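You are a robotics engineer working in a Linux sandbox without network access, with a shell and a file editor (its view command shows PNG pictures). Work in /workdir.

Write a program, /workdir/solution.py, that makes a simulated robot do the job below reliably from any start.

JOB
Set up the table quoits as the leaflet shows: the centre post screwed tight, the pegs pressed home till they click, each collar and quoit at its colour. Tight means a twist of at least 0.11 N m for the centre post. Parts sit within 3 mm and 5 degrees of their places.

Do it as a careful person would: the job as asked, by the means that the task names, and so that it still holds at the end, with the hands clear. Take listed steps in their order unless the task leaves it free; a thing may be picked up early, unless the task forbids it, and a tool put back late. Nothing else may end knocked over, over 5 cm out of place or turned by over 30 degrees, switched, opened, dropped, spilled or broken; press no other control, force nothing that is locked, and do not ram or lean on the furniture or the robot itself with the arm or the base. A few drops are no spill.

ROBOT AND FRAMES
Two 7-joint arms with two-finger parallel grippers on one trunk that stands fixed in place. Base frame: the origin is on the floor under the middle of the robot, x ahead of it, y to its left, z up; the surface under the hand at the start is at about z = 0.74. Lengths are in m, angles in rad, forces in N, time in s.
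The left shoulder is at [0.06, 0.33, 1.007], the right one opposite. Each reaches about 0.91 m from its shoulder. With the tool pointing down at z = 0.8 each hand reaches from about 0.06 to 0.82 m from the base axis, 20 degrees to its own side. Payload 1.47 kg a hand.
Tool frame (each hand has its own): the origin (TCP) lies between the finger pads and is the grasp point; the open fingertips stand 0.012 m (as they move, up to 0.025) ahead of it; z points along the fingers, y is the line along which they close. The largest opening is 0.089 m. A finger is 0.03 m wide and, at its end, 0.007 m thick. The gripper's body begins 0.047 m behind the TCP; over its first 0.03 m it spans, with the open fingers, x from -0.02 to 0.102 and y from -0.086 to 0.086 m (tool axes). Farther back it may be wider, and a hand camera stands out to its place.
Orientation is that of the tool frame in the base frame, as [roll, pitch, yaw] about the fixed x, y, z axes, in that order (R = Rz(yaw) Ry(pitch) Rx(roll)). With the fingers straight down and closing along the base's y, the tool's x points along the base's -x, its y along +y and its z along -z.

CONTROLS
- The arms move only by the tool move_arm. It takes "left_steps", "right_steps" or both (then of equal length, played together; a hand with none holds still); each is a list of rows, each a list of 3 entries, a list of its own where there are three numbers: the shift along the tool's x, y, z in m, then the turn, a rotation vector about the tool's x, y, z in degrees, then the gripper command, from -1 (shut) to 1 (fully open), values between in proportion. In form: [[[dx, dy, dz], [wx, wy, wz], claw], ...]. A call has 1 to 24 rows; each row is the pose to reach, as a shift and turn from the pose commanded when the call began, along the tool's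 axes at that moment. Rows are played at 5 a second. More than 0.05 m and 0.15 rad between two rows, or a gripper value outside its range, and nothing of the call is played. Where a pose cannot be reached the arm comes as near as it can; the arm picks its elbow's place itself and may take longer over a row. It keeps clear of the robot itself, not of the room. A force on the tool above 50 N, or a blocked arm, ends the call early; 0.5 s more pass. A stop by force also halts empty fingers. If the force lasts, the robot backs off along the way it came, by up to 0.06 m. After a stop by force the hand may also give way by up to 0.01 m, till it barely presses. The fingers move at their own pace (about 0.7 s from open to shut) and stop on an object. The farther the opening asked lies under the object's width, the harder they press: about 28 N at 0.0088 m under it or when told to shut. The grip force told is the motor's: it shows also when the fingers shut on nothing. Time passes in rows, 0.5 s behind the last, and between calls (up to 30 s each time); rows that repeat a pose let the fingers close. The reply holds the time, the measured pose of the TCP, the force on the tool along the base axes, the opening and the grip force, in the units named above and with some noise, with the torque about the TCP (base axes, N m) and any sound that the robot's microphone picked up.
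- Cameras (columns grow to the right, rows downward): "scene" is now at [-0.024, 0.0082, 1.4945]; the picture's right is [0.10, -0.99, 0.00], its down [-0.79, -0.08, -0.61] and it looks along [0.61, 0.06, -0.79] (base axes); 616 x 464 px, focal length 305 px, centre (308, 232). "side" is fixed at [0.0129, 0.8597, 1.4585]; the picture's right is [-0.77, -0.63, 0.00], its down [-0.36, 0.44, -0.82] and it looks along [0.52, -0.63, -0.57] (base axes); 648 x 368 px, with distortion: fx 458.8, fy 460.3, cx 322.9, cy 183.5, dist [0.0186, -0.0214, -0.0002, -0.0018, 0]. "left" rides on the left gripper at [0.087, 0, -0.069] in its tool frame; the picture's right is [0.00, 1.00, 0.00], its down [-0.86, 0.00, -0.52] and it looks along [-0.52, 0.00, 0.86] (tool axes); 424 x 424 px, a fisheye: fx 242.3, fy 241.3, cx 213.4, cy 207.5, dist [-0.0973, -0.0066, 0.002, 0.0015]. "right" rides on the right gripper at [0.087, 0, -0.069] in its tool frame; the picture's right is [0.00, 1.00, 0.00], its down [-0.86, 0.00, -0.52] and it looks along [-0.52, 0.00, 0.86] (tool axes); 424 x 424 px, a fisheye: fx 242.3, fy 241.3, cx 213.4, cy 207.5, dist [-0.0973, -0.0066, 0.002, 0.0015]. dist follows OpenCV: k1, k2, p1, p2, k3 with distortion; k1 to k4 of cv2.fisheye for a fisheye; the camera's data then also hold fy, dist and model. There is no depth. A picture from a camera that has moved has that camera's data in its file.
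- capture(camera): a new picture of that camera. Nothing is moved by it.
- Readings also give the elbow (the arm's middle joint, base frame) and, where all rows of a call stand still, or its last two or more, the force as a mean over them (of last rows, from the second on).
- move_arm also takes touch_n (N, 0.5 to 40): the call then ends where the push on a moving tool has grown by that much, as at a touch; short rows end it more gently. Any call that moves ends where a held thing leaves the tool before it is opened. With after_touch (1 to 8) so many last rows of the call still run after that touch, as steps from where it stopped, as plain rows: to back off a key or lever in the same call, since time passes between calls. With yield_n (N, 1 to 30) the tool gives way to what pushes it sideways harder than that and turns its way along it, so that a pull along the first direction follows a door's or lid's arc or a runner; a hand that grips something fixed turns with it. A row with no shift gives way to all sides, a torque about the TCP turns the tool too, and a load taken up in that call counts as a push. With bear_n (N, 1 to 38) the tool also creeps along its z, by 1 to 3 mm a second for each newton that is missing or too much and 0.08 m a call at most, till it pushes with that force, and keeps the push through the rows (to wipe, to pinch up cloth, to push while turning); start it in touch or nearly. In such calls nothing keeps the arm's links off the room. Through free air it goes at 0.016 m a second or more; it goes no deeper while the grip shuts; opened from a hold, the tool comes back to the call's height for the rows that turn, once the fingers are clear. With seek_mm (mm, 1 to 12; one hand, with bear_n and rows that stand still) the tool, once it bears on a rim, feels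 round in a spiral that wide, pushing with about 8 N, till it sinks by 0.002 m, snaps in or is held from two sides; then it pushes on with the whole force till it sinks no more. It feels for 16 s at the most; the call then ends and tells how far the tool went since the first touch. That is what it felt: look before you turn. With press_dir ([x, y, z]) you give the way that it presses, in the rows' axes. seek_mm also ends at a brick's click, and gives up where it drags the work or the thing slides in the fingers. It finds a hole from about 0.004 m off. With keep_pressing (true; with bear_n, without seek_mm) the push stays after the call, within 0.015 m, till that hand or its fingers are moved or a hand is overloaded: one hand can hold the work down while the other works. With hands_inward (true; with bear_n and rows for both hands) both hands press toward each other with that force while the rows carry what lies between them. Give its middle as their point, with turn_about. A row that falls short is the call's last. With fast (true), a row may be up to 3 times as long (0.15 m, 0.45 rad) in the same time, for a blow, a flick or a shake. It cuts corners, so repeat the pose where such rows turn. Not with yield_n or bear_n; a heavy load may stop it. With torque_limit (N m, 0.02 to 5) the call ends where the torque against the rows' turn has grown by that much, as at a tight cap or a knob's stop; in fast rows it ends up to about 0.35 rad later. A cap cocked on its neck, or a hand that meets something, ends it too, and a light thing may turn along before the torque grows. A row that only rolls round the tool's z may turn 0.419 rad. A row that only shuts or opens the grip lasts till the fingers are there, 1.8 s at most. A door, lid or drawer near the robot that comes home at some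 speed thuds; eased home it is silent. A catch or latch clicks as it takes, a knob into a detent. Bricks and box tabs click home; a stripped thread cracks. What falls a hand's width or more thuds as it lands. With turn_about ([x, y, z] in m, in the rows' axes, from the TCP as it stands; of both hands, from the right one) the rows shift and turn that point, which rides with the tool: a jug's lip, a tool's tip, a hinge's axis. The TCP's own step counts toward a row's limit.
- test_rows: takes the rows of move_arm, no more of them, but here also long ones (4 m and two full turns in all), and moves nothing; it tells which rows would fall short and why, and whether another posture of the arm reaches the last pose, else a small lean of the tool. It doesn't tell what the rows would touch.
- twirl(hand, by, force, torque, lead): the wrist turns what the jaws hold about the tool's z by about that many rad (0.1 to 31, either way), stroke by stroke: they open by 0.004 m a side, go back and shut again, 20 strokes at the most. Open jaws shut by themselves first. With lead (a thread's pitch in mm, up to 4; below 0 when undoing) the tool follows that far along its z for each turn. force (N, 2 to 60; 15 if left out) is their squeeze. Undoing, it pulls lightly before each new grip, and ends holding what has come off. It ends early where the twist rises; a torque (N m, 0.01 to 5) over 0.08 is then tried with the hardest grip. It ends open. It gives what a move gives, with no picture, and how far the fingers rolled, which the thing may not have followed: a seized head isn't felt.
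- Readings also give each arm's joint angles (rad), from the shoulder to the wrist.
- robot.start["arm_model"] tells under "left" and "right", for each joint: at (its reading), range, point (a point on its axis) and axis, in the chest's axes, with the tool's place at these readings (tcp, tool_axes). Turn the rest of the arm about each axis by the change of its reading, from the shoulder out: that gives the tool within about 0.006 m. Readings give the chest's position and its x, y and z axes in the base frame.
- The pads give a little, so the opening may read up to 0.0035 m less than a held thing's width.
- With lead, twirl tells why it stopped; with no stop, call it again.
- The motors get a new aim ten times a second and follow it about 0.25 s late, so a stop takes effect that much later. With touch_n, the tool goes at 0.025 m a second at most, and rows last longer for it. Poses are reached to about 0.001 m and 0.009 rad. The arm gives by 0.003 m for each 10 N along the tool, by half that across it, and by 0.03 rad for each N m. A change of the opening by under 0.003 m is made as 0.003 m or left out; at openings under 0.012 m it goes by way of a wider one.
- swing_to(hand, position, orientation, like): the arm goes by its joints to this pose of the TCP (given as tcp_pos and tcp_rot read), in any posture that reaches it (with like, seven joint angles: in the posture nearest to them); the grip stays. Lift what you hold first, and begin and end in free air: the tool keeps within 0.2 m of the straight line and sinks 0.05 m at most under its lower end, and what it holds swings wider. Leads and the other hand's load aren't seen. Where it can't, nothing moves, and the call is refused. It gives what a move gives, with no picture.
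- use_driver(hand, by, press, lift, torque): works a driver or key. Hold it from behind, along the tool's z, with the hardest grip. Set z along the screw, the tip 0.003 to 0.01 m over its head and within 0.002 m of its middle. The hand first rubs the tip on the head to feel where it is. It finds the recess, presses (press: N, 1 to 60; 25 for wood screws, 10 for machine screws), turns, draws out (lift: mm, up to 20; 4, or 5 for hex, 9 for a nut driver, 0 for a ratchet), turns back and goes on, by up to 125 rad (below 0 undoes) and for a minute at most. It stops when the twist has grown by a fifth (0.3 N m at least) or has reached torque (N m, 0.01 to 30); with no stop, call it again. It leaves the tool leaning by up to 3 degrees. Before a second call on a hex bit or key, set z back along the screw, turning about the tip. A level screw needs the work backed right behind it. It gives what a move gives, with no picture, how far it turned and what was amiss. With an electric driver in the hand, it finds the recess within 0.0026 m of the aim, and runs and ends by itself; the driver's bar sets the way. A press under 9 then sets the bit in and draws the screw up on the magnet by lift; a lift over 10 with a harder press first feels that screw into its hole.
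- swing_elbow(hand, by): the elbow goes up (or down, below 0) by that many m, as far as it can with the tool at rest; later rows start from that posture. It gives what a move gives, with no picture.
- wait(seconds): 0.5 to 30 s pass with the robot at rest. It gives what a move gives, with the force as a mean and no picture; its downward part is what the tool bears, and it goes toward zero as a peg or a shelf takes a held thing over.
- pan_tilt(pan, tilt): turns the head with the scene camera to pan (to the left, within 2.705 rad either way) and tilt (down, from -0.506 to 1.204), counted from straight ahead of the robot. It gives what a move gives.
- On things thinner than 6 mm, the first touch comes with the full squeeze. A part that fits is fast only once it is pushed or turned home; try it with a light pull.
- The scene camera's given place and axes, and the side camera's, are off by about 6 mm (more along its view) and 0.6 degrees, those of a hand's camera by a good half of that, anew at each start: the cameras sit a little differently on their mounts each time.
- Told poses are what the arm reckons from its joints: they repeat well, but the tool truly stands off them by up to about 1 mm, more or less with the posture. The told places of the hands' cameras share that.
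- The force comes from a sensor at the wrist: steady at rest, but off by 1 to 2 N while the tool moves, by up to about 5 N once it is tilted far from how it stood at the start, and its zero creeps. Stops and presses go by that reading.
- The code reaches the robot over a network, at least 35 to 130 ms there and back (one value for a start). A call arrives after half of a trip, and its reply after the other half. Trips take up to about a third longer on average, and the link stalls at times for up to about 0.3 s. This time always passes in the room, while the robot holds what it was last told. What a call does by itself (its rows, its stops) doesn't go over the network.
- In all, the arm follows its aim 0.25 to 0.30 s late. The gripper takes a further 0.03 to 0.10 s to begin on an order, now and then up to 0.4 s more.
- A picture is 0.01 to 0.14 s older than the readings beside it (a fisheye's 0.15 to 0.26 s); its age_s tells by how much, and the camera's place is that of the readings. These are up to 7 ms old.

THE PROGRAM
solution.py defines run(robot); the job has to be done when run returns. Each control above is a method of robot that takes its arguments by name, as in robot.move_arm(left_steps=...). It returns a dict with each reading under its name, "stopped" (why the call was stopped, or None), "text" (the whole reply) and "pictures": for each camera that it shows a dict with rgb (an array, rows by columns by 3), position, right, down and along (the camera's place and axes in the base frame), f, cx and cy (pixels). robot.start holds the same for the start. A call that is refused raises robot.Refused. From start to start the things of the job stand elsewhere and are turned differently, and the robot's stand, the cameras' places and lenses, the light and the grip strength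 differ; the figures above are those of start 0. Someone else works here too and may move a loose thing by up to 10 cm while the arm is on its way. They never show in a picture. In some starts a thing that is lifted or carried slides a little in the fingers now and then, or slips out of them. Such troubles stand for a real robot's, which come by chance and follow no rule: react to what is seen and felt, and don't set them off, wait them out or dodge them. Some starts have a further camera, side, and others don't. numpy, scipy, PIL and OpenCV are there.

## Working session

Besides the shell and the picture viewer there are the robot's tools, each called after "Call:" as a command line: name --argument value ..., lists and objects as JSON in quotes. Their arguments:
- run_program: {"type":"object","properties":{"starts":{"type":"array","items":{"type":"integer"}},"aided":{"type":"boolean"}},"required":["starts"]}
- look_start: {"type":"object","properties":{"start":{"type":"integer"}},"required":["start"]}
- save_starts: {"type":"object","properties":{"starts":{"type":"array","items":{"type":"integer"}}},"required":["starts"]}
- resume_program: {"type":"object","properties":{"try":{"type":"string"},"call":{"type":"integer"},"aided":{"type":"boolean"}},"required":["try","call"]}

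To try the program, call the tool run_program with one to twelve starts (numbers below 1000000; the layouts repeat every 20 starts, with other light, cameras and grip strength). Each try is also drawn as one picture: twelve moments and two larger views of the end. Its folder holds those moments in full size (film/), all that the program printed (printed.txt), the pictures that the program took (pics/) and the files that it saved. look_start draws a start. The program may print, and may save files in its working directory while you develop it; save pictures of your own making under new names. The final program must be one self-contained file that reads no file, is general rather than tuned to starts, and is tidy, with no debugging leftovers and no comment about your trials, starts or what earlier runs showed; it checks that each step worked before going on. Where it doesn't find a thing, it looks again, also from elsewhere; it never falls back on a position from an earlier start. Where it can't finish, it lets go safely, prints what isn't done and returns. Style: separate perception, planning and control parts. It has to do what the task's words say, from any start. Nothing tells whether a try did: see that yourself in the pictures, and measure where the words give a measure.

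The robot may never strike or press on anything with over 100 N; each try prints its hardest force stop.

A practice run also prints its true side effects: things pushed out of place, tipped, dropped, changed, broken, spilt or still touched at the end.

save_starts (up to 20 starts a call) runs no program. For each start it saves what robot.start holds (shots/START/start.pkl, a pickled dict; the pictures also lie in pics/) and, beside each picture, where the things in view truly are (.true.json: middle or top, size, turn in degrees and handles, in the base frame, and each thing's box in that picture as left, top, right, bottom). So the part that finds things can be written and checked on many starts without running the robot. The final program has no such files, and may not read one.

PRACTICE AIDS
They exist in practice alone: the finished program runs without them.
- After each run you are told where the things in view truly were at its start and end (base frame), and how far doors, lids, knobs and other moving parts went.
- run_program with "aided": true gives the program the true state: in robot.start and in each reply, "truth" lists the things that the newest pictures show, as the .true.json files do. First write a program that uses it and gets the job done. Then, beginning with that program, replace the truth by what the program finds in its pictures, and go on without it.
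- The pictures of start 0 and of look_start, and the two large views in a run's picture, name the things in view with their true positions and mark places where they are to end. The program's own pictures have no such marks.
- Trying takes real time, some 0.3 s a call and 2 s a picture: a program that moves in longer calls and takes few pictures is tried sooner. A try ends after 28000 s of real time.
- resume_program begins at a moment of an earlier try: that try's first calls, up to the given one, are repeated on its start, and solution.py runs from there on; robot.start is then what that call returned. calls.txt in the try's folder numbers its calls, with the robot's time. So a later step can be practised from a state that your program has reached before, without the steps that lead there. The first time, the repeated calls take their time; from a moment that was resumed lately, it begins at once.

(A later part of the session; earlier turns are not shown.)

Call:
resume_program --try "027_start71" --call 141 --aided true

```text
start 71: the program ran to its end; ended at 367 s after 59 calls; force stops 0; side effects: quoit post is still touched; picture: runs/028_start71/film.png
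truly, at the start (base frame, m): lower cross bar middle [0.655, 0.1, 0.757], turned -90.0 degrees; upper cross bar middle [0.534, 0.442, 0.758], turned 115.0 degrees; red collar middle [0.65, 0.355, 0.754], turned 80.0 degrees; red quoit middle [0.643, -0.345, 0.753], turned -42.0 degrees; blue collar middle [0.733, 0.609, 0.746], turned 179.0 degrees; blue quoit middle [0.453, -0.132, 0.752], turned 103.0 degrees; yellow collar middle [0.675, 0.286, 0.754], turned -104.0 degrees; yellow quoit middle [0.649, -0.237, 0.753], turned -63.0 degrees; green collar middle [0.632, 0.407, 0.754], turned -89.0 degrees; green quoit middle [0.497, -0.283, 0.753], turned -173.0 degrees; white collar middle [0.649, 0.458, 0.754], turned -34.0 degrees; white quoit middle [0.607, -0.151, 0.753], turned -79.0 degrees; centre post middle [0.719, 0.304, 0.79], turned -89.0 degrees; peg middle [0.714, 0.509, 0.788], turned -89.0 degrees; peg middle [0.715, 0.459, 0.788], turned -89.0 degrees; peg middle [0.717, 0.409, 0.788], turned -89.0 degrees
truly, at the end (base frame, m): lower cross bar middle [0.655, 0.104, 0.757], turned -90.0 degrees; upper cross bar middle [0.655, 0.103, 0.75], turned 0.0 degrees; red collar middle [0.65, 0.356, 0.754], turned 81.0 degrees; red quoit middle [0.643, -0.345, 0.753], turned -42.0 degrees; blue collar middle [0.733, 0.609, 0.746], turned 179.0 degrees; blue quoit middle [0.453, -0.132, 0.752], turned 103.0 degrees; yellow collar middle [0.675, 0.286, 0.754], turned -104.0 degrees; yellow quoit middle [0.649, -0.237, 0.753], turned -63.0 degrees; green collar middle [0.632, 0.407, 0.754], turned -88.0 degrees; green quoit middle [0.497, -0.283, 0.753], turned -173.0 degrees; white collar middle [0.649, 0.459, 0.754], turned -34.0 degrees; white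 quoit middle [0.607, -0.151, 0.753], turned -79.0 degrees; centre post middle [0.656, 0.104, 0.802], turned -26.0 degrees; peg middle [0.714, 0.509, 0.788], turned -88.0 degrees; peg middle [0.715, 0.459, 0.788], turned -88.0 degrees; peg middle [0.717, 0.409, 0.788], turned -88.0 degrees
.0 bar 0.0 hand 96.7 Fz 26.3 Tz 0.02 
run27 rel 39.0 bar 0.0 hand 93.8 Fz 26.2 Tz 0.02 
run27 rel 36.0 bar 0.0 hand 90.7 Fz 26.8 Tz 0.02 
rolled rel -53.0 bar 0.0 hand 2.0 Fz 26.7 Tz 0.06 
on rel -55.0 bar 0.0 hand -0.7 Fz 26.8 Tz 0.04 
on rel -58.0 bar 0.0 hand -3.4 Fz 26.8 Tz 0.05 
on rel -61.0 bar 0.0 hand -6.2 Fz 26.4 Tz 0.06 
on rel -63.0 bar 0.0 hand -8.9 Fz 26.8 Tz 0.08 
on rel -66.0 bar 0.0 hand -11.6 Fz 27.2 Tz 0.06 
on rel -69.0 bar 0.0 hand -14.7 Fz 26.9 Tz 0.1 
on rel -71.0 bar 0.0 hand -17.4 Fz 26.7 Tz 0.1 
on rel -74.0 bar 0.0 hand -20.2 Fz 27.2 Tz 0.11 
on rel -76.0 bar 0.0 hand -23.2 Fz 27.8 Tz 0.12 
on rel -79.0 bar 0.0 hand -25.9 Fz 27.4 Tz 0.17 
on rel -81.0 bar 0.0 hand -28.9 Fz 27.0 Tz 0.11 
on rel -84.0 bar 0.0 hand -31.9 Fz 27.0 Tz 0.24 
on rel -86.0 bar 0.0 hand -34.5 Fz 27.3 Tz 0.25 
on rel -88.0 bar 0.0 hand -37.4 Fz 35.7 Tz 0.22 
on rel -90.0 bar 0.0 hand -40.0 Fz 35.2 Tz 0.26 
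on rel -92.0 bar 0.0 hand -42.9 Fz 35.1 Tz 0.28 
on rel -93.0 bar 0.0 hand -45.9 Fz 34.1 Tz 0.29 
on rel -93.0 bar 0.0 hand -48.8 Fz 34.6 Tz 0.29 
on rel -93.0 bar 0.0 hand -51.4 Fz 34.8 Tz 0.34 
on rel -94.0 bar 0.0 hand -54.3 Fz 34.9 Tz 0.28 
undo rel -92.0 bar 0.0 hand -52.6 Fz 35.0 Tz -0.18 
undo rel -90.0 bar 0.0 hand -49.9 Fz 34.6 Tz -0.21 
undo rel -88.0 bar 0.0 hand -47.0 Fz 34.6 Tz -0.23 
undo rel -85.0 bar 0.0 hand -44.1 Fz 34.9 Tz -0.19 
undo rel -83.0 bar 0.0 hand -41.1 Fz 34.8 Tz -0.16 
undo rel -80.0 bar 0.0 hand -38.2 Fz 34.4 Tz -0.17 
undo rel -78.0 bar 0.0 hand -35.3 Fz 35.5 Tz -0.15 
undo rel -75.0 bar 0.0 hand -32.4 Fz 35.4 Tz -0.12 
undo rel -72.0 bar 0.0 hand -29.5 Fz 35.4 Tz -0.1 
undo rel -70.0 bar 0.0 hand -26.7 Fz 35.8 Tz -0.11 
undo rel -67.0 bar 0.0 hand -24.0 Fz 35.3 Tz -0.07 
undo rel -65.0 bar 0.0 hand -20.9 Fz 35.3 Tz -0.08 
undo rel -62.0 bar 0.0 hand -18.2 Fz 36.3 Tz -0.06 
undo rel -59.0 bar 0.0 hand -15.2 Fz 35.8 Tz -0.04 
undo rel -56.0 bar 0.0 hand -12.2 Fz 35.8 Tz -0.04 
undo rel -54.0 bar 0.0 hand -9.5 Fz 35.1 Tz -0.06 
undo rel -51.0 bar 0.0 hand -6.8 Fz 35.4 Tz -0.04 
undo rel -48.0 bar 0.0 hand -3.8 Fz 35.2 Tz -0.04 
undo rel -46.0 bar 0.0 hand -1.1 Fz 36.1 Tz -0.03 
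undo rel -43.0 bar 0.0 hand 1.9 Fz 35.7 Tz -0.03 
undo rel -40.0 bar 0.0 hand 4.9 Fz 35.2 Tz -0.06 
undo rel -37.0 bar 0.0 hand 7.7 Fz 35.9 Tz -0.04 
undo rel -34.0 bar 0.0 hand 10.5 Fz 35.8 Tz -0.03 
undo rel -32.0 bar 0.0 hand 13.1 Fz 35.1 Tz -0.03 
undo rel -29.0 bar 0.0 hand 16.1 Fz 35.7 Tz -0.03 
undo rel -26.0 bar 0.0 hand 19.1 Fz 34.7 Tz -0.02
```

```bash
cd /workdir; ./tr.sh 027_74 222 242 | cut -c1-210; cat tr.sh
```

```text
222 t423   SLIDE peg for green [  0.4  -1.  -10.6   1.8] F [1.3, -0.6, 16.1]
222 t423      . l  [0.6911, 0.0523, 0.8008] F [1.3, -0.6, 16.1] Tz -0.02 w 0.014 
223 t424      . l  [0.691, 0.0524, 0.8008] F [3.1, -1.5, 6.9] Tz -0.01 w 0.014 
224 t426      . l  [0.6915, 0.0522, 0.8008] F [0.1, 0.0, 2.9] Tz -0.01 w 0.014 
225 t427      . l  [0.6915, 0.0521, 0.8008] F [0.5, -0.2, 0.4] Tz -0.01 w 0.014 
226 t428      . l  [0.6915, 0.0521, 0.8007] F [0.1, -0.1, -0.3] Tz 0.0 w 0.0256 
228 t430   cross True [0.6036 0.0532 0.75  ] y-0.3 l0.0 m0.95/214 | err [-0.4 -0.8 -0. ] y-90.0 T0
228 t430   seated peg for green True 1 [-1.9  0.1  3. ] l2.1 m0.96/93 | err [-0.4 -0.2 -1. ] y-163.0 T2
228 t430 PRESS_HOME peg for green
230 t434      . l {'touch_n': 3} [0.6944, 0.0519, 0.8509] F [0.2, 0.2, 0.7] Tz -0.01 w 0.0 ['stopped in row 7 (left hand): the force on the tool changed by as much as was
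230 t434 PRESS
231 t435      . l  [0.6938, 0.0524, 0.8508] F [0.3, -0.1, 3.2] Tz 0.0 w 0.0 
232 t436      . l  [0.6939, 0.0525, 0.8507] F [-0.4, 0.0, 6.5] Tz 0.0 w 0.0 
233 t438      . l  [0.6938, 0.0525, 0.8507] F [-0.4, 0.1, 9.6] Tz 0.0 w 0.0 
234 t439      . l  [0.6934, 0.0524, 0.8506] F [-0.2, -0.3, 12.4] Tz 0.01 w 0.0 
235 t440      . l  [0.693, 0.0521, 0.8506] F [-0.1, 0.0, 15.7] Tz 0.0 w 0.0 
236 t441      . l  [0.6927, 0.0522, 0.8505] F [-0.7, -0.2, 17.6] Tz 0.0 w 0.0 
237 t442      . l  [0.6921, 0.0515, 0.8502] F [-1.1, -0.1, 20.7] Tz 0.0 w 0.0 
238 t443      . l  [0.6919, 0.0526, 0.8471] F [-0.1, 0.0, 2.0] Tz 0.0 w 0.0 ['heard: snap', 'stops so far: 1, the hardest at 50 N', 'stopped in row 2 (left hand): the for
239 t445      . l  [0.6923, 0.0519, 0.8482] F [0.2, -0.1, 0.5] Tz 0.0 w 0.0 ['stops so far: 1, the hardest at 50 N']
240 t446      . l  [0.6925, 0.0519, 0.8838] F [0.5, 0.0, 0.1] Tz -0.01 w 0.0 ['stops so far: 1, the hardest at 50 N']
240 t446   transfer peg for yellow ('left', ([0.63 , 0.414, 0.81 , 0.873, 0.001, 0.   ]), 0.026, (0.03)) dt 0.1
240 t446 FETCH peg for yellow
240 t446   transfer peg for yellow ('left', ([0.63 , 0.414, 0.81 , 0.873, 0.001, 0.   ]), 0.026, (0.03)) dt 0.1
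241 t450      . l  [0.6307, 0.4142, 0.8828] F [0.3, 0.1, 0.4] Tz 0.0 w 0.0888 ['stops so far: 1, the hardest at 50 N']
242 t450   track peg for yellow True [0.6301 0.4129 0.7877] y0.0 l0.1 m0.69/275 1 | err [ 0.1 -0.1 -0.3] y-93.0 T0
242 t450   transfer peg for yellow ('left', ([0.63 , 0.413, 0.81 , 0.873, 0.002, 0.001]), 0.026, (0.03)) dt 0.1
#!/bin/bash
# tr.sh RUN(021_36) from to
awk -v a=${2:-0} -v b=${3:-99999} '$1>=a && $1<=b' /workdir/runs/${1/_/_start}/trace.txt | sed 's/np.float64//g; s/array//g' | cut -c1-${W:-170}
```

```bash
cd /workdir; cat src/00_head.py src/30_scene.py
```

```text
"""Set up the table quoits: cross, centre post, pegs, collars, quoits.

The file has four parts: perception (pictures to poses), planning (poses to
grips and routes), control (grips and routes to robot calls) and the job.
Poses are 4 x 4 matrices in the base frame; units are m, rad and N.
"""
import collections
import contextlib
import itertools

import cv2
import numpy as np
from scipy.spatial.transform import Rotation

# ----------------------------------------------------------------------------
# The kit, the leaflet and the robot
# ----------------------------------------------------------------------------

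TABLE = 0.74
TRAY = TABLE + 0.008
RACK = TRAY + 0.015
DECK = TABLE + 0.02                # top face of the cross
TENON = 0.012
HOLE_PITCH = 0.09
TIGHT = 0.11

# The leaflet's view from above, in the frame of the cross: x to green, y to red.
SEATS = {"blue": (0.0, -HOLE_PITCH), "green": (HOLE_PITCH, 0.0), "yellow": (-HOLE_PITCH, 0.0),
         "red": (0.0, HOLE_PITCH), "white": (0.0, 0.0)}

HANDS = ("left", "right")
SHOULDER = {"left": np.array([0.06, 0.33, 1.007]), "right": np.array([0.06, -0.33, 1.007])}
FULL_OPENING = 0.0888
CAMERA_AT = np.array([0.087, 0.0, -0.069])
CAMERA_ALONG = np.array([-0.517, 0.0, 0.856])
CAMERA_TILT = 0.543                # at this tilt of the tool its camera looks straight down
UP = np.array([0.0, 0.0, 1.0])


class Setback(Exception):
    """A step did not work; the text says what was seen or felt."""


def frame(position=(0, 0, 0), turn=(0, 0, 0)):
    pose = np.eye(4)
    pose[:3, :3] = Rotation.from_rotvec(turn).as_matrix()
    pose[:3, 3] = position
    return pose


def shifted(pose, by):
    return frame(by) @ pose


def apply(pose, points):
    return np.asarray(points) @ pose[:3, :3].T + pose[:3, 3]


def inverse(pose):
    return np.linalg.inv(pose)


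def unit(vectors):
    return vectors / (np.linalg.norm(vectors, axis=-1, keepdims=True) + 1e-12)


def wrap(angle):
    return (angle + np.pi) % (2 * np.pi) - np.pi


def ramp(value, zero, one):
    return np.clip((value - zero) / (one - zero), 0, 1)


def yaw_of(pose):
    return np.arctan2(pose[1, 0], pose[0, 0])


def angle_of(cosine):
    return np.arccos(np.clip(cosine, -1, 1))


def lean_of(pose):
    return angle_of(pose[2, 2])


def turn_between(a, b):
    """The shortest rotation vector that takes the direction a to b."""
    axis = np.cross(a, b)
    return unit(axis) * np.arctan2(np.linalg.norm(axis), np.dot(a, b))


def distance(a, b):
    return np.linalg.norm(a[:3, 3] - b[:3, 3])


def circle(radius, z=0.0, count=24):
    angle = np.linspace(0, 2 * np.pi, count, endpoint=False)
    return np.column_stack([radius * np.cos(angle), radius * np.sin(angle), np.full(count, z)])


def grid(*axes):
    return np.array(list(itertools.product(*axes)), float)


def balls(centres, radius):
    return np.column_stack([centres, np.full(len(centres), radius)])


def carried(pose, spheres):
    return np.column_stack([apply(pose, spheres[:, :3]), spheres[:, 3]])


def around(spheres, position, radius):
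    return spheres[np.linalg.norm(spheres[:, :2] - position[:2], axis=1) < radius]


NO_SPHERES = np.zeros((0, 4))
ON_SIDE = frame(turn=(0, -np.pi / 2, 0))       # a round part that has fallen over, with its foot toward +x


def is_on_side(pose):
    return lean_of(pose) > 1.0


def fingertip(opening):
    """How far the fingertips stand ahead of the TCP; they swing on 55 mm links."""
    return np.sqrt(0.055 ** 2 - (opening / 2 - 0.0095) ** 2) - 0.0303


def hand_boxes(opening):
    """The hand as boxes (lowest corner, highest corner) in the tool frame; the camera is last."""
    half, tip = opening / 2, fingertip(opening)
    finger = [(0.015, half, half + 0.007, tip - 0.011, tip),
              (0.015, half, half + 0.013, tip - 0.040, tip - 0.010),
              (0.018, half, half + 0.022, tip - 0.056, tip - 0.036),
              (0.016, min(half, 0.014), half + 0.015, -0.05, min(tip - 0.045, -0.03)),
              (0.008, half + 0.01, half + 0.035, tip - 0.066, tip - 0.044),
              (0.008, half + 0.02, min(half + 0.05, 0.086), tip - 0.095, tip - 0.058)]
    boxes = [[(-x, min(side * y0, side * y1), z0), (x, max(side * y0, side * y1), z1)]
             for x, y0, y1, z0, z1 in finger for side in (1, -1)]
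    boxes += [[(-0.024, -0.05, -0.10), (0.033, 0.05, -0.047)],
              [(-0.038, -0.05, -0.19), (0.038, 0.05, -0.10)],
              [(-0.056, -0.018, -0.124), (-0.024, 0.018, -0.081)],
              [(-0.07, -0.06, -0.30), (0.05, 0.06, -0.17)],
              [(0.036, -0.008, -0.13), (0.09, 0.008, -0.088)],
              [(0.078, -0.015, -0.102), (0.113, 0.015, -0.066)]]
    return np.array(boxes)


# ----------------------------------------------------------------------------
# Perception: what is where
# ----------------------------------------------------------------------------

class Part:
    """A part of the kit, with its seat in the frame of the cross and the part that must be there before it."""

    def __init__(self, name, shape, seat=None, base=None):
        self.name, self.shape, self.seat, self.base = name, shape, seat, base
        self.pose = None
        self.held = False
        self.seated = False
        self.fast = False          # screwed tight or pressed home
        self.placings = 0
        self.views = []            # the views that show it where it now is
        self.missed = []           # the hand's poses at grasps that failed

    @property
    def spheres(self):
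        return carried(self.pose, self.shape.spheres)


def on_deck(colour, shape, sunk=0.0):
    return frame((*SEATS[colour], Bar.height / 2 + shape.height / 2 - sunk))


class Scene:
    def __init__(self):
        self.cross = Part("lower bar", Cross(LOWER_BAR, None))
        self.upper = Part("upper bar", UPPER_BAR, np.eye(4))
        self.post = Part("centre post", POST, on_deck("white", POST), self.upper)
        self.pegs = [Part("peg for " + colour, PEG, on_deck(colour, PEG, TENON), self.post)
                     for colour in SEATS if colour != "white"]
        self.collars = [Part(colour + " collar", Collar(colour), on_deck(colour, Collar), stick)
                        for colour, stick in zip(SEATS, [*self.pegs, self.post])]
        self.quoits = [Part(colour + " quoit", Quoit(colour), on_deck(colour, Quoit), collar)
                       for colour, collar in zip(SEATS, self.collars)]
        self.parts = [self.upper, self.post, *self.pegs, *self.collars, *self.quoits]
        self.leaflet = NO_SPHERES
        self.rack = NO_SPHERES
        self.pin = NO_SPHERES          # on which the post stands in its tray
        self.trays = np.zeros(Plan.size, bool)
        self.bare = np.zeros(Plan.size, bool)
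        self.first_views = []      # the table before anything was moved
        self.mirages = []          # the poses from which a part could not be fetched

    def loose(self, parts=None):
        return [part for part in parts or self.parts if not part.seated and not part.held]

    def target(self, part):
        return self.cross.pose @ part.seat

    def spheres(self, *left_out):
        """Everything known that stands on the table or is held, but for the parts named."""
        parts = [part for part in [self.cross, *self.parts] if part.pose is not None and part not in left_out]
        return np.vstack([self.leaflet, self.rack, self.pin] + [part.spheres for part in parts])

    def hiding(self, *left_out):
        """The spheres that may hide a thing from a camera above the table."""
        return self.spheres(*left_out)[len(self.leaflet):]

    def floor(self, points):
        return np.where(self.trays[Plan.index(points)], TRAY, TABLE)

    def is_bare(self, points):
        return self.bare[Plan.index(points)].all()

    def move_cross(self, pose):
        self.cross.pose = shifted(pose, (DECK - Bar.height / 2 - pose[2, 3]) * UP)
        for part in self.parts:
            if part.seated:
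                part.pose = self.target(part)

    def book(self, part, seated):
        """Note that a part is at its seat, or that it is not."""
        if seated or part.seated:
            part.pose, part.views = self.target(part) if seated else None, []
        part.seated = seated
        self.cross.shape = Cross(LOWER_BAR, UPPER_BAR if self.upper.seated else None)

    def read_surroundings(self, plan):
        """Map the trays, the bare table top and the leaflet."""
        self.bare = plan.bare
        self.trays = np.zeros(Plan.size, bool)
        for patch in plan.trays:
            self.trays |= plan.filled(cv2.boxPoints(cv2.minAreaRect(patch.astype(np.float32))), 0.009)
        if plan.leaflet is not None:
            hull = cv2.convexHull(plan.leaflet.astype(np.float32))[:, 0]
            corners = np.column_stack([hull, np.full(len(hull), TABLE)])
            # Its foot is the line of support, facing the robot, along which the outline runs longest.
            feet = []
            for yaw in np.radians(np.arange(-35, 36)):
                local = apply(frame(turn=-yaw * UP), corners)
                front = local[local[:, 0] < local[:, 0].min() + 0.012]
                feet.append((np.ptp(front[:, 1]) - 5 * np.ptp(front[:, 0]), yaw, front))
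            _, yaw, front = max(feet, key=lambda foot: foot[0])
            sheet = grid([0], front[:, 1].mean() + np.arange(-0.23, 0.24, 0.02), np.arange(0, 0.3, 0.02))
            sheet[:, 0] = 0.3 * sheet[:, 2] + front[:, 0].min() + 0.012
            self.leaflet = balls(apply(frame(TABLE * UP, yaw * UP), sheet), 0.012)

    def track_cross(self, views, reach=8):
        """Update the cross from views that show it about where it was."""
        spheres = self.hiding(self.cross, *[self.upper] * self.upper.seated)
        fit = Fit(self.cross.shape, self.cross.pose, views, flat(0.01, 0.05, 0.0003), spheres, reach)
        if fit.match < 0.5 or fit.confirmed < 40:
            return False
        self.move_cross(fit.pose)
        return True

    def find_cross(self, plan):
        known = self.cross.pose
        for guess in plan.lying(self.cross.shape):
            self.move_cross(guess)
            if self.track_cross(nearest_views(plan.views, guess, 1), reach=10):
                return True
        self.cross.pose = known
        if known is not None:
            self.move_cross(known)
        return False

    def check_seat(self, part, views, slack=0.0):
        """Book a part as at its seat or not, if the views tell. One that lies just beside it keeps its pose."""
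        ring = isinstance(part.shape, (Collar, Quoit))
        if isinstance(part.shape, Stick):
            spread, aside, above = flat(0.002, 0, 0.005, 0.05), 0.0045, TENON
        elif isinstance(part.shape, Bar):
            spread, aside, above = flat(0.003, 0.02, 0.003, 0.04), 0.003, 0.003
        else:
            # A quoit has play round its collar; it is laid again while there is hope of doing better.
            limit = min(0.003, 0.0017 + 0.0004 * part.placings) if isinstance(part.shape, Quoit) else 0.003
            spread, aside, above = flat(0.004), limit, 0.003
        target, spheres = self.target(part), self.hiding(part, self.cross, self.upper)
        fit = Fit(part.shape, target, views, spread, spheres, 7)
        off = (fit.pose - target)[:3, 3]
        if fit.expected < 25:
            return
        # Wood shows poorly on wood, so it takes clear evidence to change the belief about a stick.
        needed = 0.65 if isinstance(part.shape, Stick) and not part.seated else 0.47
        if fit.match > needed or ring and fit.match > 0.3 and colour_share(part.shape, fit.pose, views, spheres) > 0.85:
            in_place = np.hypot(*off[:2]) < aside + slack and abs(off[2]) < above + slack
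            self.book(part, bool(in_place and lean_of(fit.pose) < 0.14))
            if isinstance(part.shape, Quoit) and not part.seated:
                part.pose, part.views = fit.pose, views
        elif not ring or colour_share(part.shape, target, views, spheres) < 0.6:
            self.book(part, False)

    def review(self, views, slack=0.0):
        """Check which parts are at their seats. What has been made fast or built upon stays there."""
        for part in self.parts:
            settled = part.fast or any(other.seated for other in self.parts if other.base is part)
            if not part.held and not settled and (part.base is None or part.base.seated):
                self.check_seat(part, nearest_views(views, self.target(part), 3), slack)

    def _fit_lying(self, shape, guess, views, spheres, reach):
        long = isinstance(shape, (Bar, Fallen))
        spread = np.array([0.01, 0.01, 0.005, 0.15, 0.04, 0.05]) if isinstance(shape, Bar) else \
            np.array([0.008, 0.008, 0.005, 0, 0.1, 0.2]) if long else flat(0.008, 0, 0.005, 0.15)
        fit = Fit(shape, guess, views, spread, spheres, reach)
        if lean_of(fit.pose) > 0.2 and lean_of(guess) > 0.1:
            return fit
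        # Most things lie level; clear of a tray's edge it takes strong evidence to think otherwise.
        floors = self.floor(carried(fit.pose, shape.spheres))
        underside = fit.pose[2, 3] - shape.height / 2
        even = np.ptp(floors) == 0 and underside < TRAY + 0.007
        height = floors[0] if even else min((TABLE, TRAY, DECK, RACK), key=lambda floor: abs(floor - underside))
        level = frame((*fit.pose[:2, 3], height + shape.height / 2), yaw_of(fit.pose) * UP)
        lying = Fit(shape, level, views, flat(0.008, spread[5]), spheres, 4)
        return lying if lying.match > fit.match - (0.15 if even else 0.04) else fit

    def fit_loose(self, part, guess, views, reach=8):
        """Fit a loose part; None where the views do not bear it out."""
        spheres = self.hiding(part)
        if is_on_side(guess):
            level = guess @ inverse(ON_SIDE)
            fits = [self._fit_lying(Fallen(part.shape), level @ frame(turn=yaw * UP), views, spheres, reach)
                    for yaw in ((0, np.pi) if isinstance(part.shape, Stick) else (0,))]
            fit = max(fits, key=lambda fit: fit.match)
            fit.pose = fit.pose @ ON_SIDE
        elif isinstance(part.shape, Stick):
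            fit = Fit(part.shape, guess, views, flat(0.008, 0, 0.0005, 0.004), spheres, reach)
        else:
            fit = self._fit_lying(part.shape, guess, views, spheres, reach)
        plausible = TABLE < fit.pose[2, 3] < DECK + 0.04 and abs(lean_of(fit.pose) - lean_of(guess)) < 0.8
        # Against its rack a peg shows little more than its top, which will do if it is just where expected.
        confirmed = isinstance(part.shape, Stick) and not is_on_side(guess) and distance(fit.pose, guess) < 0.004
        return fit if plausible and fit.match >= (0.25 if confirmed else 0.5) else None

    def trust(self, fit):
        """The merit of a fit, less for each time that a part could not be fetched from there."""
        return fit.merit - 0.12 * sum(distance(fit.pose, pose) < 0.02 for pose in self.mirages)

    def best_fit(self, part, guesses, views):
        """The most trusted fit from some guesses, or the first that is good enough."""
        best = None
        for guess in guesses:
            fit = self.fit_loose(part, guess, nearest_views(views, guess, 4 if isinstance(part.shape, Stick) else 2), 9)
            if fit and not is_buried(carried(fit.pose, part.shape.spheres), self.cross.spheres):
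                best = max(best or fit, fit, key=self.trust)
                if self.trust(best) > 0.7:
                    break
        return best

    def track(self, part, view):
        """Update a loose part from a new view; False where it is no longer about where it was."""
        alone = self.fit_loose(part, part.pose, [view])
        if alone is None:
            return False
        joint = self.fit_loose(part, alone.pose, nearest_views(part.views, part.pose, 2) + [view], reach=4)
        agreed = joint and distance(joint.pose, alone.pose) < 0.004 and joint.match > 0.8 * alone.match
        part.pose, part.views = (joint.pose, joint.views) if agreed else (alone.pose, alone.views)
        return True

    def find_flat(self, part, plan):
        """Find a bar or a ring that lies flat."""
        fit = self.best_fit(part, plan.lying(part.shape, 6), plan.views)
        if fit and fit.merit > 0.45:
            part.pose, part.views = fit.pose, fit.views

    def find_fallen(self, part, plan):
        """Find a stick or a collar on its side. Rims and trims look alike, but they show in the first views too."""
        shape, before, found = Fallen(part.shape), Plan(self.first_views), []
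        guesses = plan.lying(shape, 10, TABLE + 0.002, ~plan.near(self.cross.spheres, 0.008), before)
        guesses += plan.lying(shape, 10, DECK, plan.near(self.cross.spheres, 0.004), before)
        for guess in guesses:
            fit = self.fit_loose(part, guess @ ON_SIDE, nearest_views(plan.views, guess, 3), 9)
            if fit and not is_buried(carried(fit.pose, part.shape.spheres), self.hiding(part)):
                earlier = Fit(shape, fit.pose @ inverse(ON_SIDE), nearest_views(before.views, guess, 3),
                              flat(0.002, 0.02), reach=3)
                fit.merit -= 0.3 * earlier.match
                if fit.merit > 0.42:
                    found.append(fit)
        if found:
            fit = max(found, key=self.trust)
            part.pose, part.views = fit.pose, fit.views

    def footings(self, shape, place):
        """The heights at which the foot of an upright stick may be; one that was dropped can stand on the rack."""
        floor = self.floor([place])[0]
        if not len(self.rack):
            return [RACK - TENON if shape is PEG else floor]
        if not len(around(self.rack, place, 0.008)):
            return [floor]
        return [RACK - TENON, RACK] if shape is PEG else [RACK]

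    def find_standing(self, plan):
        """Find the sticks that stand off the cross; the nearest peg gets the first seat."""
        wanted = self.loose([self.post, *self.pegs])
        found = []
        for place in plan.standing(~plan.near(self.cross.spheres, 0.025)):
            for shape, part in {part.shape: part for part in wanted}.items():
                for foot in self.footings(shape, place):
                    guess = frame((*place, foot + shape.height / 2))
                    guesses = [guess] + [shifted(guess, by) for by in circle(0.005, count=4)]
                    fit = self.best_fit(part, guesses, plan.views)
                    if fit and (fit.merit > 0.6 or self.trust(fit) > 0.5):
                        found.append((shape, fit))
        kept = []
        for shape, fit in sorted(found, key=lambda entry: -self.trust(entry[1])):
            room = sum(part.shape is shape for part in wanted) - sum(kind is shape for kind, _ in kept)
            if room and all(distance(fit.pose, other.pose) > 0.02 for _, other in kept):
                kept.append((shape, fit))
        for shape, fit in sorted(kept, key=lambda entry: distance(entry[1].pose, self.cross.pose)):
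            part = next(part for part in wanted if part.shape is shape and part.pose is None)
            part.pose, part.views = fit.pose, fit.views

    def find_holders(self):
        """Place the pin and the rack by the post and the pegs, while these still stand there."""
        if self.post.pose is not None and not len(self.pin):
            self.pin = balls(grid(*self.post.pose[:2, 3:], TRAY + np.array([0.003, 0.007, 0.011])), 0.0035)
        row = np.array([peg.pose[:3, 3] for peg in self.loose(self.pegs) if peg.pose is not None])
        if len(row) == len(self.pegs):
            along = np.linalg.svd(row - row.mean(0))[2][0]
            rack = frame((*row.mean(0)[:2], RACK - 0.004), np.arctan2(along[1], along[0]) * UP)
            top = grid(np.linspace(-0.096, 0.096, 28), np.linspace(-0.011, 0.011, 4), [0])
            self.rack = carried(rack, balls(top, 0.004))

    def find_parts(self, plan):
        """Forget where the loose parts were, and find them anew."""
        for part in self.loose():
            part.pose, part.views = None, []
        if self.loose([self.post, *self.pegs]):
            self.find_standing(plan)
            self.find_holders()
        for part in self.loose([self.upper, *self.collars, *self.quoits]):
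            self.find_flat(part, plan)
        for part in self.loose([self.post, *self.pegs, *self.collars]):
            if part.pose is None and self.first_views:
                self.find_fallen(part, plan)
        self.first_views = self.first_views or list(plan.views)


def is_buried(own, others):
    """Whether a thing would lie inside or under others; all are given as spheres."""
    inside = np.linalg.norm(own[:, None, :2] - others[:, :2], axis=2) < others[:, 3] + 0.004
    return (inside & (own[:, 2:3] < others[:, 2] + others[:, 3] + 0.004)).any(1).mean() > 0.3


def nearest_views(views, pose, count):
    """The views that show a place best."""
    points = pose[:3, 3] + circle(0.02, count=8)
    return sorted(views, key=lambda view: distance(view.pose, pose) / (view.sees(points).mean() + 0.01))[:count]
```

```bash
cd /workdir; for d in runs/019* runs/02[0-7]*; do s=$(grep -o "hardest at [0-9]* N" $d/trace.txt 2>/dev/null | tail -1); n=$(grep -c PRESS_HOME $d/trace.txt 2>/dev/null); [ -n "$s" -o "$n" != 0 ] && echo "$d press_home=$n $s"; done | head -50
```

```text
runs/021_start39 press_home=1 
runs/021_start43 press_home=1 
runs/024_start53 press_home=1 
runs/026_start64 press_home=1 
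runs/027_start74 press_home=1 hardest at 50 N
runs/027_start79 press_home=1 
```

```bash
cd /workdir; cat src/40_plan.py
```

```text
# ----------------------------------------------------------------------------
# Planning: reach, clearance, grips and routes
# ----------------------------------------------------------------------------

FINGERS_DOWN = np.diag([1.0, -1.0, -1.0, 1.0])
HEADINGS = np.radians(np.arange(0, 360, 10))
TILTS = np.radians([0, 8, 14, 20, 27, 34, 42])
STANDING_UP_TILTS = np.radians([58, 50, 42])
UPPER_ARM, FOREARM, HAND_LENGTH = 0.298, 0.351, 0.247
WRIST_OFFSET = 0.076                       # between the wrist's bend and the hand's axis
FOREARM_CRANK = 0.223                      # between the forearm's axis and the line from the elbow to the wrist
LONGEST_STRETCH = 0.644
OVERHEAD = DECK + POST.height + 0.014      # nothing of the kit stands higher than this


def hand_pose(position, heading, tilt=0.0):
    """Fingers down with the camera toward the heading, and the fingertips tilted that way too."""
    return frame(position, heading * UP) @ frame(turn=(0, -tilt, 0)) @ FINGERS_DOWN


def bearing(hand, position):
    offset = position - SHOULDER[hand]
    return np.arctan2(offset[1], offset[0])


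def coordinates(pose, near):
    """A hand's pose as position, heading (the one next to near) and tilt vector."""
    tilt = turn_between(-UP, pose[:3, 2])
    return np.r_[pose[:3, 3], near + wrap(yaw_of(frame(turn=-tilt) @ pose) - near), tilt[:2]]


def from_coordinates(values):
    return frame(values[:3], (*values[4:], 0)) @ hand_pose((0, 0, 0), values[3])


def posture(hand, pose):
    """How an arm reaches a pose with its elbow up: the wrist's distance, and the twist and bend of the wrist.

    The bend is below zero where the hand points outward and higher than the forearm does.
    """
    axis = pose[:3, 2]
    flange = pose[:3, 3] - HAND_LENGTH * axis - SHOULDER[hand]
    outward = unit(flange - axis * (flange @ axis))
    wrist = flange - WRIST_OFFSET * outward
    stretch = np.linalg.norm(wrist)
    dip = angle_of((stretch ** 2 + FOREARM ** 2 - UPPER_ARM ** 2) / (2 * stretch * FOREARM)) + FOREARM_CRANK
    forearm = Rotation.from_rotvec(dip * unit(np.cross(UP, wrist))).apply(wrist / stretch)
    upward = axis[2] >= forearm[2] and axis @ unit(wrist * (1, 1, 0)) >= 0.5
    bend = angle_of(forearm @ axis)
    return stretch, angle_of(outward @ pose[:3, 0]), -bend if upward else bend


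def strain(hand, pose):
    """How awkward a pose is for an arm; infinite where it is out of reach or the wrist might flip over."""
    stretch, twist, bend = posture(hand, pose)
    if stretch > LONGEST_STRETCH or twist > 2.6 or bend < 0.35 or pose[0, 3] < 0.25:
        return np.inf
    of_wrist = 0.05 * twist ** 2 + ramp(twist, 2.0, 2.6) + ramp(bend, 0.65, 0.35)
    return 1.5 * ramp(stretch, 0.61, LONGEST_STRETCH) ** 2 + of_wrist


def clearance(pose, opening, spheres):
    """The least gap between the hand and the spheres, up to 0.05 m."""
    local = (spheres[:, :3] - pose[:3, 3]) @ pose[:3, :3]
    gap = 0.05
    for low, high in hand_boxes(opening):
        outside = np.maximum(np.maximum(low - local, local - high), 0)
        gap = min(gap, (np.sqrt((outside ** 2).sum(1)) - spheres[:, 3]).min(initial=gap))
    return gap


def underside(shape, pose):
    return pose[2, 3] - (shape.width if is_on_side(pose) else shape.height) / 2


def neighbours(scene, part, pose):
    """The spheres round a part at some pose, without those of what it rests on."""
    spheres = around(scene.spheres(part), pose[:3, 3], 0.3)
    return spheres[spheres[:, 2] > underside(part.shape, pose)]


def crowding(gap, wanted):
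    return np.inf if gap < 0.0012 else 3 * ramp(gap, wanted, 0) ** 2


def floor_gap(scene, pose, width, opening):
    """How far the fingertips stay above the table or tray while they close."""
    tips = np.vstack([grid((-0.016, 0, 0.016), np.outer((-1, 1), (gap / 2, gap / 2 + 0.008)).ravel(), [fingertip(gap)])
                      for gap in (width, opening)])
    points = apply(pose, tips)
    return (points[:, 2] - scene.floor(points)).min()


def span(shape, on_part):
    """How wide a part is between the pads of a hand that has this pose in its frame."""
    return shape.height if abs(on_part[2, 1]) > 0.7 else shape.width


def overhang(shape, on_part):
    """How much wider a bar is between pads that lean against its sides."""
    return shape.height * abs(on_part[2, 1]) if isinstance(shape, Bar) else 0.0


def hand_on(shape, heading, tilt, setback=0.0, width=None):
    """The hand's pose in the frame of a part that it grips."""
    turned = hand_pose((0, 0, 0), heading, tilt)
    if isinstance(shape, Stick):
        return frame((0, 0, shape.height / 2 - 0.021)) @ turned @ frame((0, 0, -0.006))
    # A low part is taken as far down as the lowest corner of the pads allows.
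    depth = min(shape.height / 2 - 0.001, 0.009)
    behind = min(0.015, max(depth * np.tan(np.pi / 4 - tilt), 0.0012 / np.tan(tilt + 1e-6))) + setback
    corner = (-behind * np.cos(heading), -behind * np.sin(heading), -depth)
    return frame(corner) @ turned @ frame((0.015, 0, -fingertip(width or shape.width)))


def skewed(options, shape):
    """The holds also with the pads leaning against the part's sides."""
    pads = frame((0, 0, fingertip(shape.width) - 0.008))
    return [(on_part @ pads @ frame(turn=(skew, 0, 0)) @ inverse(pads), cost + 8 * abs(skew))
            for on_part, cost in options for skew in np.radians([0, -8, 8, -14, 14])]


def fallen_holds(shape, tilt, rough):
    """Holds across a fallen part near its top; the rough ones are anywhere along it, or from end to end."""
    def hold(along, heading, *details):
        return inverse(ON_SIDE) @ frame((along, 0, 0)) @ hand_on(Fallen(shape), heading, tilt, *details)

    if not rough:
        return [(hold(-max(shape.height / 2 - 0.019, 0), heading), 0.0) for heading in (0, np.pi)]
    options = skewed([(hold(along, heading), 20 * abs(along)) for heading in (0, np.pi)
                      for along in np.linspace(-0.5, 0.5, 7) * (shape.height - shape.tenon)], shape)
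    if tilt == 0 and shape.height < FULL_OPENING - 0.012:
        options += [(hold(0, heading, setback, shape.height), 2.0)
                    for heading in (-np.pi / 2, np.pi / 2) for setback in (-0.012, -0.006, 0, 0.006, 0.012)]
    return options


def holds(part, tilt, rough):
    """The hand's possible poses in the frame of a part, each with a cost. Rough ones only serve to move it."""
    shape = part.shape
    if is_on_side(part.pose):
        return fallen_holds(shape, tilt, rough)
    if isinstance(shape, Bar):
        options = [(hand_on(shape, heading, tilt, setback), 20 * setback)
                   for heading in (0, np.pi) for setback in (0.041, 0.05, 0.06)]
        return skewed(options, shape) if rough else options
    setbacks = (0.005, 0.009) if rough and tilt == 0 else (0.0,)
    return [(hand_on(shape, heading, tilt, setback), 0.0) for heading in HEADINGS for setback in setbacks]


class Grasp:
    def __init__(self, hand, on_part, opening, cost):
        self.hand, self.on_part, self.opening, self.cost = hand, on_part, opening, cost


def likeness(pose, other):
    """How much two poses of a hand put the fingers in the same places, from 0 to 2."""
    same_line, same_way = (pose[:3, 1] @ other[:3, 1]) ** 2, np.allclose(pose[:3, :3], other[:3, :3], atol=0.3)
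    return (same_line + same_way) * ramp(distance(pose, other), 0.025, 0.005)


def grasps(scene, part, hand, tilt, rough):
    """The ways of a hand to take a part at that tilt, the best first."""
    spheres = neighbours(scene, part, part.pose)
    found = []
    for on_part, cost in holds(part, tilt, rough):
        pose, width = part.pose @ on_part, span(part.shape, on_part)
        cost += max(strain(hand, pose), strain(hand, shifted(pose, 0.05 * UP)))
        cost += sum(likeness(pose, failed) for failed in part.missed)
        if not np.isfinite(cost):
            continue
        for play in (0.012, 0.007):
            opening = width + overhang(part.shape, on_part) + play
            rise = max(0.0, 0.0008 - floor_gap(scene, pose, width, opening))
            raised = shifted(pose, rise * UP)
            gap = min(clearance(shifted(raised, up * UP), opening, spheres) for up in (0, 0.03))
            total = cost + crowding(gap, 0.012) + 4 * rise / 0.003 + 60 * (0.012 - play)
            if np.isfinite(total) and rise < part.pose[2, 3] - underside(part.shape, part.pose) - 0.002:
                found.append(Grasp(hand, inverse(part.pose) @ raised, opening, total))
    return sorted(found, key=lambda grasp: grasp.cost)


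def can_be_taken(scene, part, rough):
    return any(grasps(scene, part, hand, tilt, rough) for tilt in TILTS for hand in HANDS)


def in_the_way(scene, part):
    """The nearest loose part beside this one that can be put elsewhere; None if there is none."""
    def gap(other):
        return np.linalg.norm(part.spheres[:, None, :3] - other.spheres[:, :3], axis=2).min()

    movable = [other for other in scene.loose() if other is not part and other.pose is not None
               and (is_on_side(other.pose) or not isinstance(other.shape, Stick))]
    return next((other for other in sorted(movable, key=gap) if gap(other) < 0.04
                 and any(can_be_taken(scene, other, rough) for rough in (False, True))), None)


class Placing:
    """How a held part goes to its target: turned by spin about its axis, and let go drop above it."""

    def __init__(self, spin, drop, cost):
        self.spin, self.drop, self.cost = spin, drop, cost


def placing(scene, part, hand, on_part, target):
    """The best way to bring a part that is held so to a target pose; None if there is none."""
    shape, width = part.shape, span(part.shape, on_part)
    spheres, opening = neighbours(scene, part, target), width + 0.01
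    threaded = isinstance(shape, (Collar, Quoit)) and distance(target, scene.target(part)) < 0.005
    best = None
    for spin in [0.0] if isinstance(shape, Bar) else HEADINGS:
        pose = target @ frame(turn=spin * UP) @ on_part
        tilt = np.pi - lean_of(pose)
        cost = max(strain(hand, pose), strain(hand, shifted(pose, (0.1 if threaded else 0.04) * UP))) + 3 * tilt
        if tilt > 1.0 or not np.isfinite(cost) or (best and cost > best.cost):
            continue
        # Where a tall stick meets the palm before the ring is down, the ring slides the rest.
        for drop in np.arange(0, 0.027, 0.002) if threaded else (0.0, 0.002, 0.004):
            low = shifted(pose, drop * UP)
            gap = clearance(low, opening, spheres)
            if gap > 0.0025 and lowest_point(low, width, NO_SPHERES) > underside(shape, target) - 0.001:
                gap = min(gap, clearance(shifted(low, 0.03 * UP), opening, spheres))
                total = cost + crowding(gap, 0.008) + crowding(clearance(low, opening, scene.leaflet), 0.035)
                total += drop * (200 if isinstance(shape, Quoit) else 60)
                if np.isfinite(total) and (best is None or total < best.cost):
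                    best = Placing(spin, drop, total)
                if gap > 0.004:
                    break
    return best


def transfer(scene, part, target, hands=HANDS, rough=False):
    """The best grasp from which a part can be brought to a target pose; None if there is none.

    A fallen part is taken with the fingers slanting toward its foot, and stood up by slanting them the other way.
    """
    tilts = STANDING_UP_TILTS if is_on_side(part.pose) and not is_on_side(target) else TILTS
    best, least = None, np.inf
    for tilt, hand in itertools.product(tilts, hands):
        if tilts is TILTS and 3 * tilt > least:
            break
        few = isinstance(part.shape, Bar) or is_on_side(part.pose)
        for grasp in grasps(scene, part, hand, tilt, rough)[:12 if few else 1]:
            way = placing(scene, part, hand, grasp.on_part, target) if grasp.cost < least else None
            if way and grasp.cost + way.cost < least:
                best, least = grasp, grasp.cost + way.cost
    return best


def fingertip_pose(scene, part, point):
    """The hand, and its pose, that best presses down on a point of a part with the shut fingertips."""
    spheres = around(scene.spheres(part), point, 0.3)
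    options = []
    for hand, heading, tilt in itertools.product(HANDS, HEADINGS, TILTS):
        pose = hand_pose(point, heading, tilt) @ frame((0.004, 0, -fingertip(0.0)))
        cost = strain(hand, shifted(pose, 0.025 * UP)) + 3 * tilt
        if np.isfinite(cost):
            options.append((cost + crowding(clearance(pose, 0.0, spheres), 0.02), hand, pose))
    return min(options, key=lambda option: option[0])[1:]


def resting_places(scene, part):
    """Poses on the bare table, near the robot's middle, where a part can be put down and taken again."""
    fallen, long = is_on_side(part.pose), isinstance(part.shape, Bar)
    if long:
        footprint = grid(np.arange(-0.14, 0.141, 0.01), (-0.03, 0, 0.03), [0])
    else:
        footprint = np.vstack([circle(radius, count=12) for radius in (0.015, 0.03, 0.045)])
    height = TABLE + (part.shape.width if fallen else part.shape.height) / 2
    spheres = scene.spheres(part)
    places = []
    for x, y, yaw in itertools.product(np.arange(0.4, 0.8, 0.02), np.arange(-0.3, 0.7, 0.02),
                                       np.radians([-90, -45, 0, 45, 90]) if long or fallen else [0.0]):
        pose = frame((x, y, height), yaw * UP)
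        points = apply(pose, footprint)
        if scene.is_bare(points):
            near = around(spheres, pose[:3, 3], 0.25)
            gap = np.linalg.norm(points[::3, None, :2] - near[:, :2], axis=2).min(initial=0.04)
            if gap > 0.012:
                places.append((np.hypot(x - 0.5, y - scene.cross.pose[1, 3] / 2) - 3 * gap, pose))
    kept = []
    for _, pose in sorted(places, key=lambda entry: entry[0]):
        if all(distance(pose, other) > 0.05 or abs(yaw_of(pose) - yaw_of(other)) > 0.1 for other in kept):
            kept.append(pose)
    return [pose @ ON_SIDE if fallen else pose for pose in kept[:40]]


def within_reach(hand, pose):
    """The pose, drawn back toward the shoulder as far as the arm needs."""
    for _ in range(40):
        if posture(hand, pose)[0] < LONGEST_STRETCH - 0.002:
            break
        pose = shifted(pose, 0.005 * unit((SHOULDER[hand] - pose[:3, 3]) * (1, 1, 0)))
    return pose


def viewpoint(scene, hand, point, height, heading, tilt):
    """A free pose with the camera at that height, looking at a point; None if there is none."""
    turned = hand_pose((0, 0, 0), heading, tilt)
    along = turned[:3, :3] @ CAMERA_ALONG
    eye = point + along * (height - point[2]) / along[2]
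    pose = within_reach(hand, shifted(turned, eye - turned[:3, :3] @ CAMERA_AT))
    free = np.isfinite(strain(hand, pose)) and clearance(pose, FULL_OPENING, scene.spheres()) > 0.015
    return pose if free else None


def lowest_point(pose, opening, load):
    tips = apply(pose, grid((-0.015, 0.015), (-opening / 2, opening / 2), [fingertip(opening)]))
    held = carried(pose, load)
    return min(tips[:, 2].min(), (held[:, 2] - held[:, 3]).min(initial=np.inf))


def route(hand, start, goal, opening, spheres, load=NO_SPHERES):
    """Waypoints, as coordinates, that lead up, across and down to the goal; load is in the tool frame."""
    goal = coordinates(goal, bearing(hand, goal[:3, 3]))

    def is_free(a, b):
        count = int(max(np.linalg.norm((b - a)[:3]) / 0.015, abs(b - a)[3:].max() / 0.12)) + 2
        for values in np.linspace(a, b, count):
            pose = from_coordinates(values)
            near = around(spheres, values, 0.25)
            held = carried(pose, load[::1 + len(load) // 40])
            gaps = np.linalg.norm(held[:, None, :3] - near[:, :3], axis=2) - held[:, 3:] - near[:, 3]
            if min(clearance(pose, opening, near), gaps.min(initial=1)) < 0.01:
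                return False
        return True

    def raised(end, rise, back):
        pose = from_coordinates(end)
        rise += max(0.0, OVERHEAD - lowest_point(pose, opening, load))
        return np.r_[within_reach(hand, shifted(pose, (-back, 0, rise)))[:3, 3], end[3:]]

    for rise, back in ((0, 0), (0.02, 0), (0.04, 0), (0.02, 0.05), (0.06, 0.1), (0.12, 0.2)):
        middle = [raised(start, rise, 0), raised(start, rise, back), raised(goal, rise, back), raised(goal, rise, 0)]
        if all(is_free(a, b) for a, b in zip(middle, middle[1:])):
            return middle + [goal]
    raise Setback("there is no free way for the %s hand" % hand)
```

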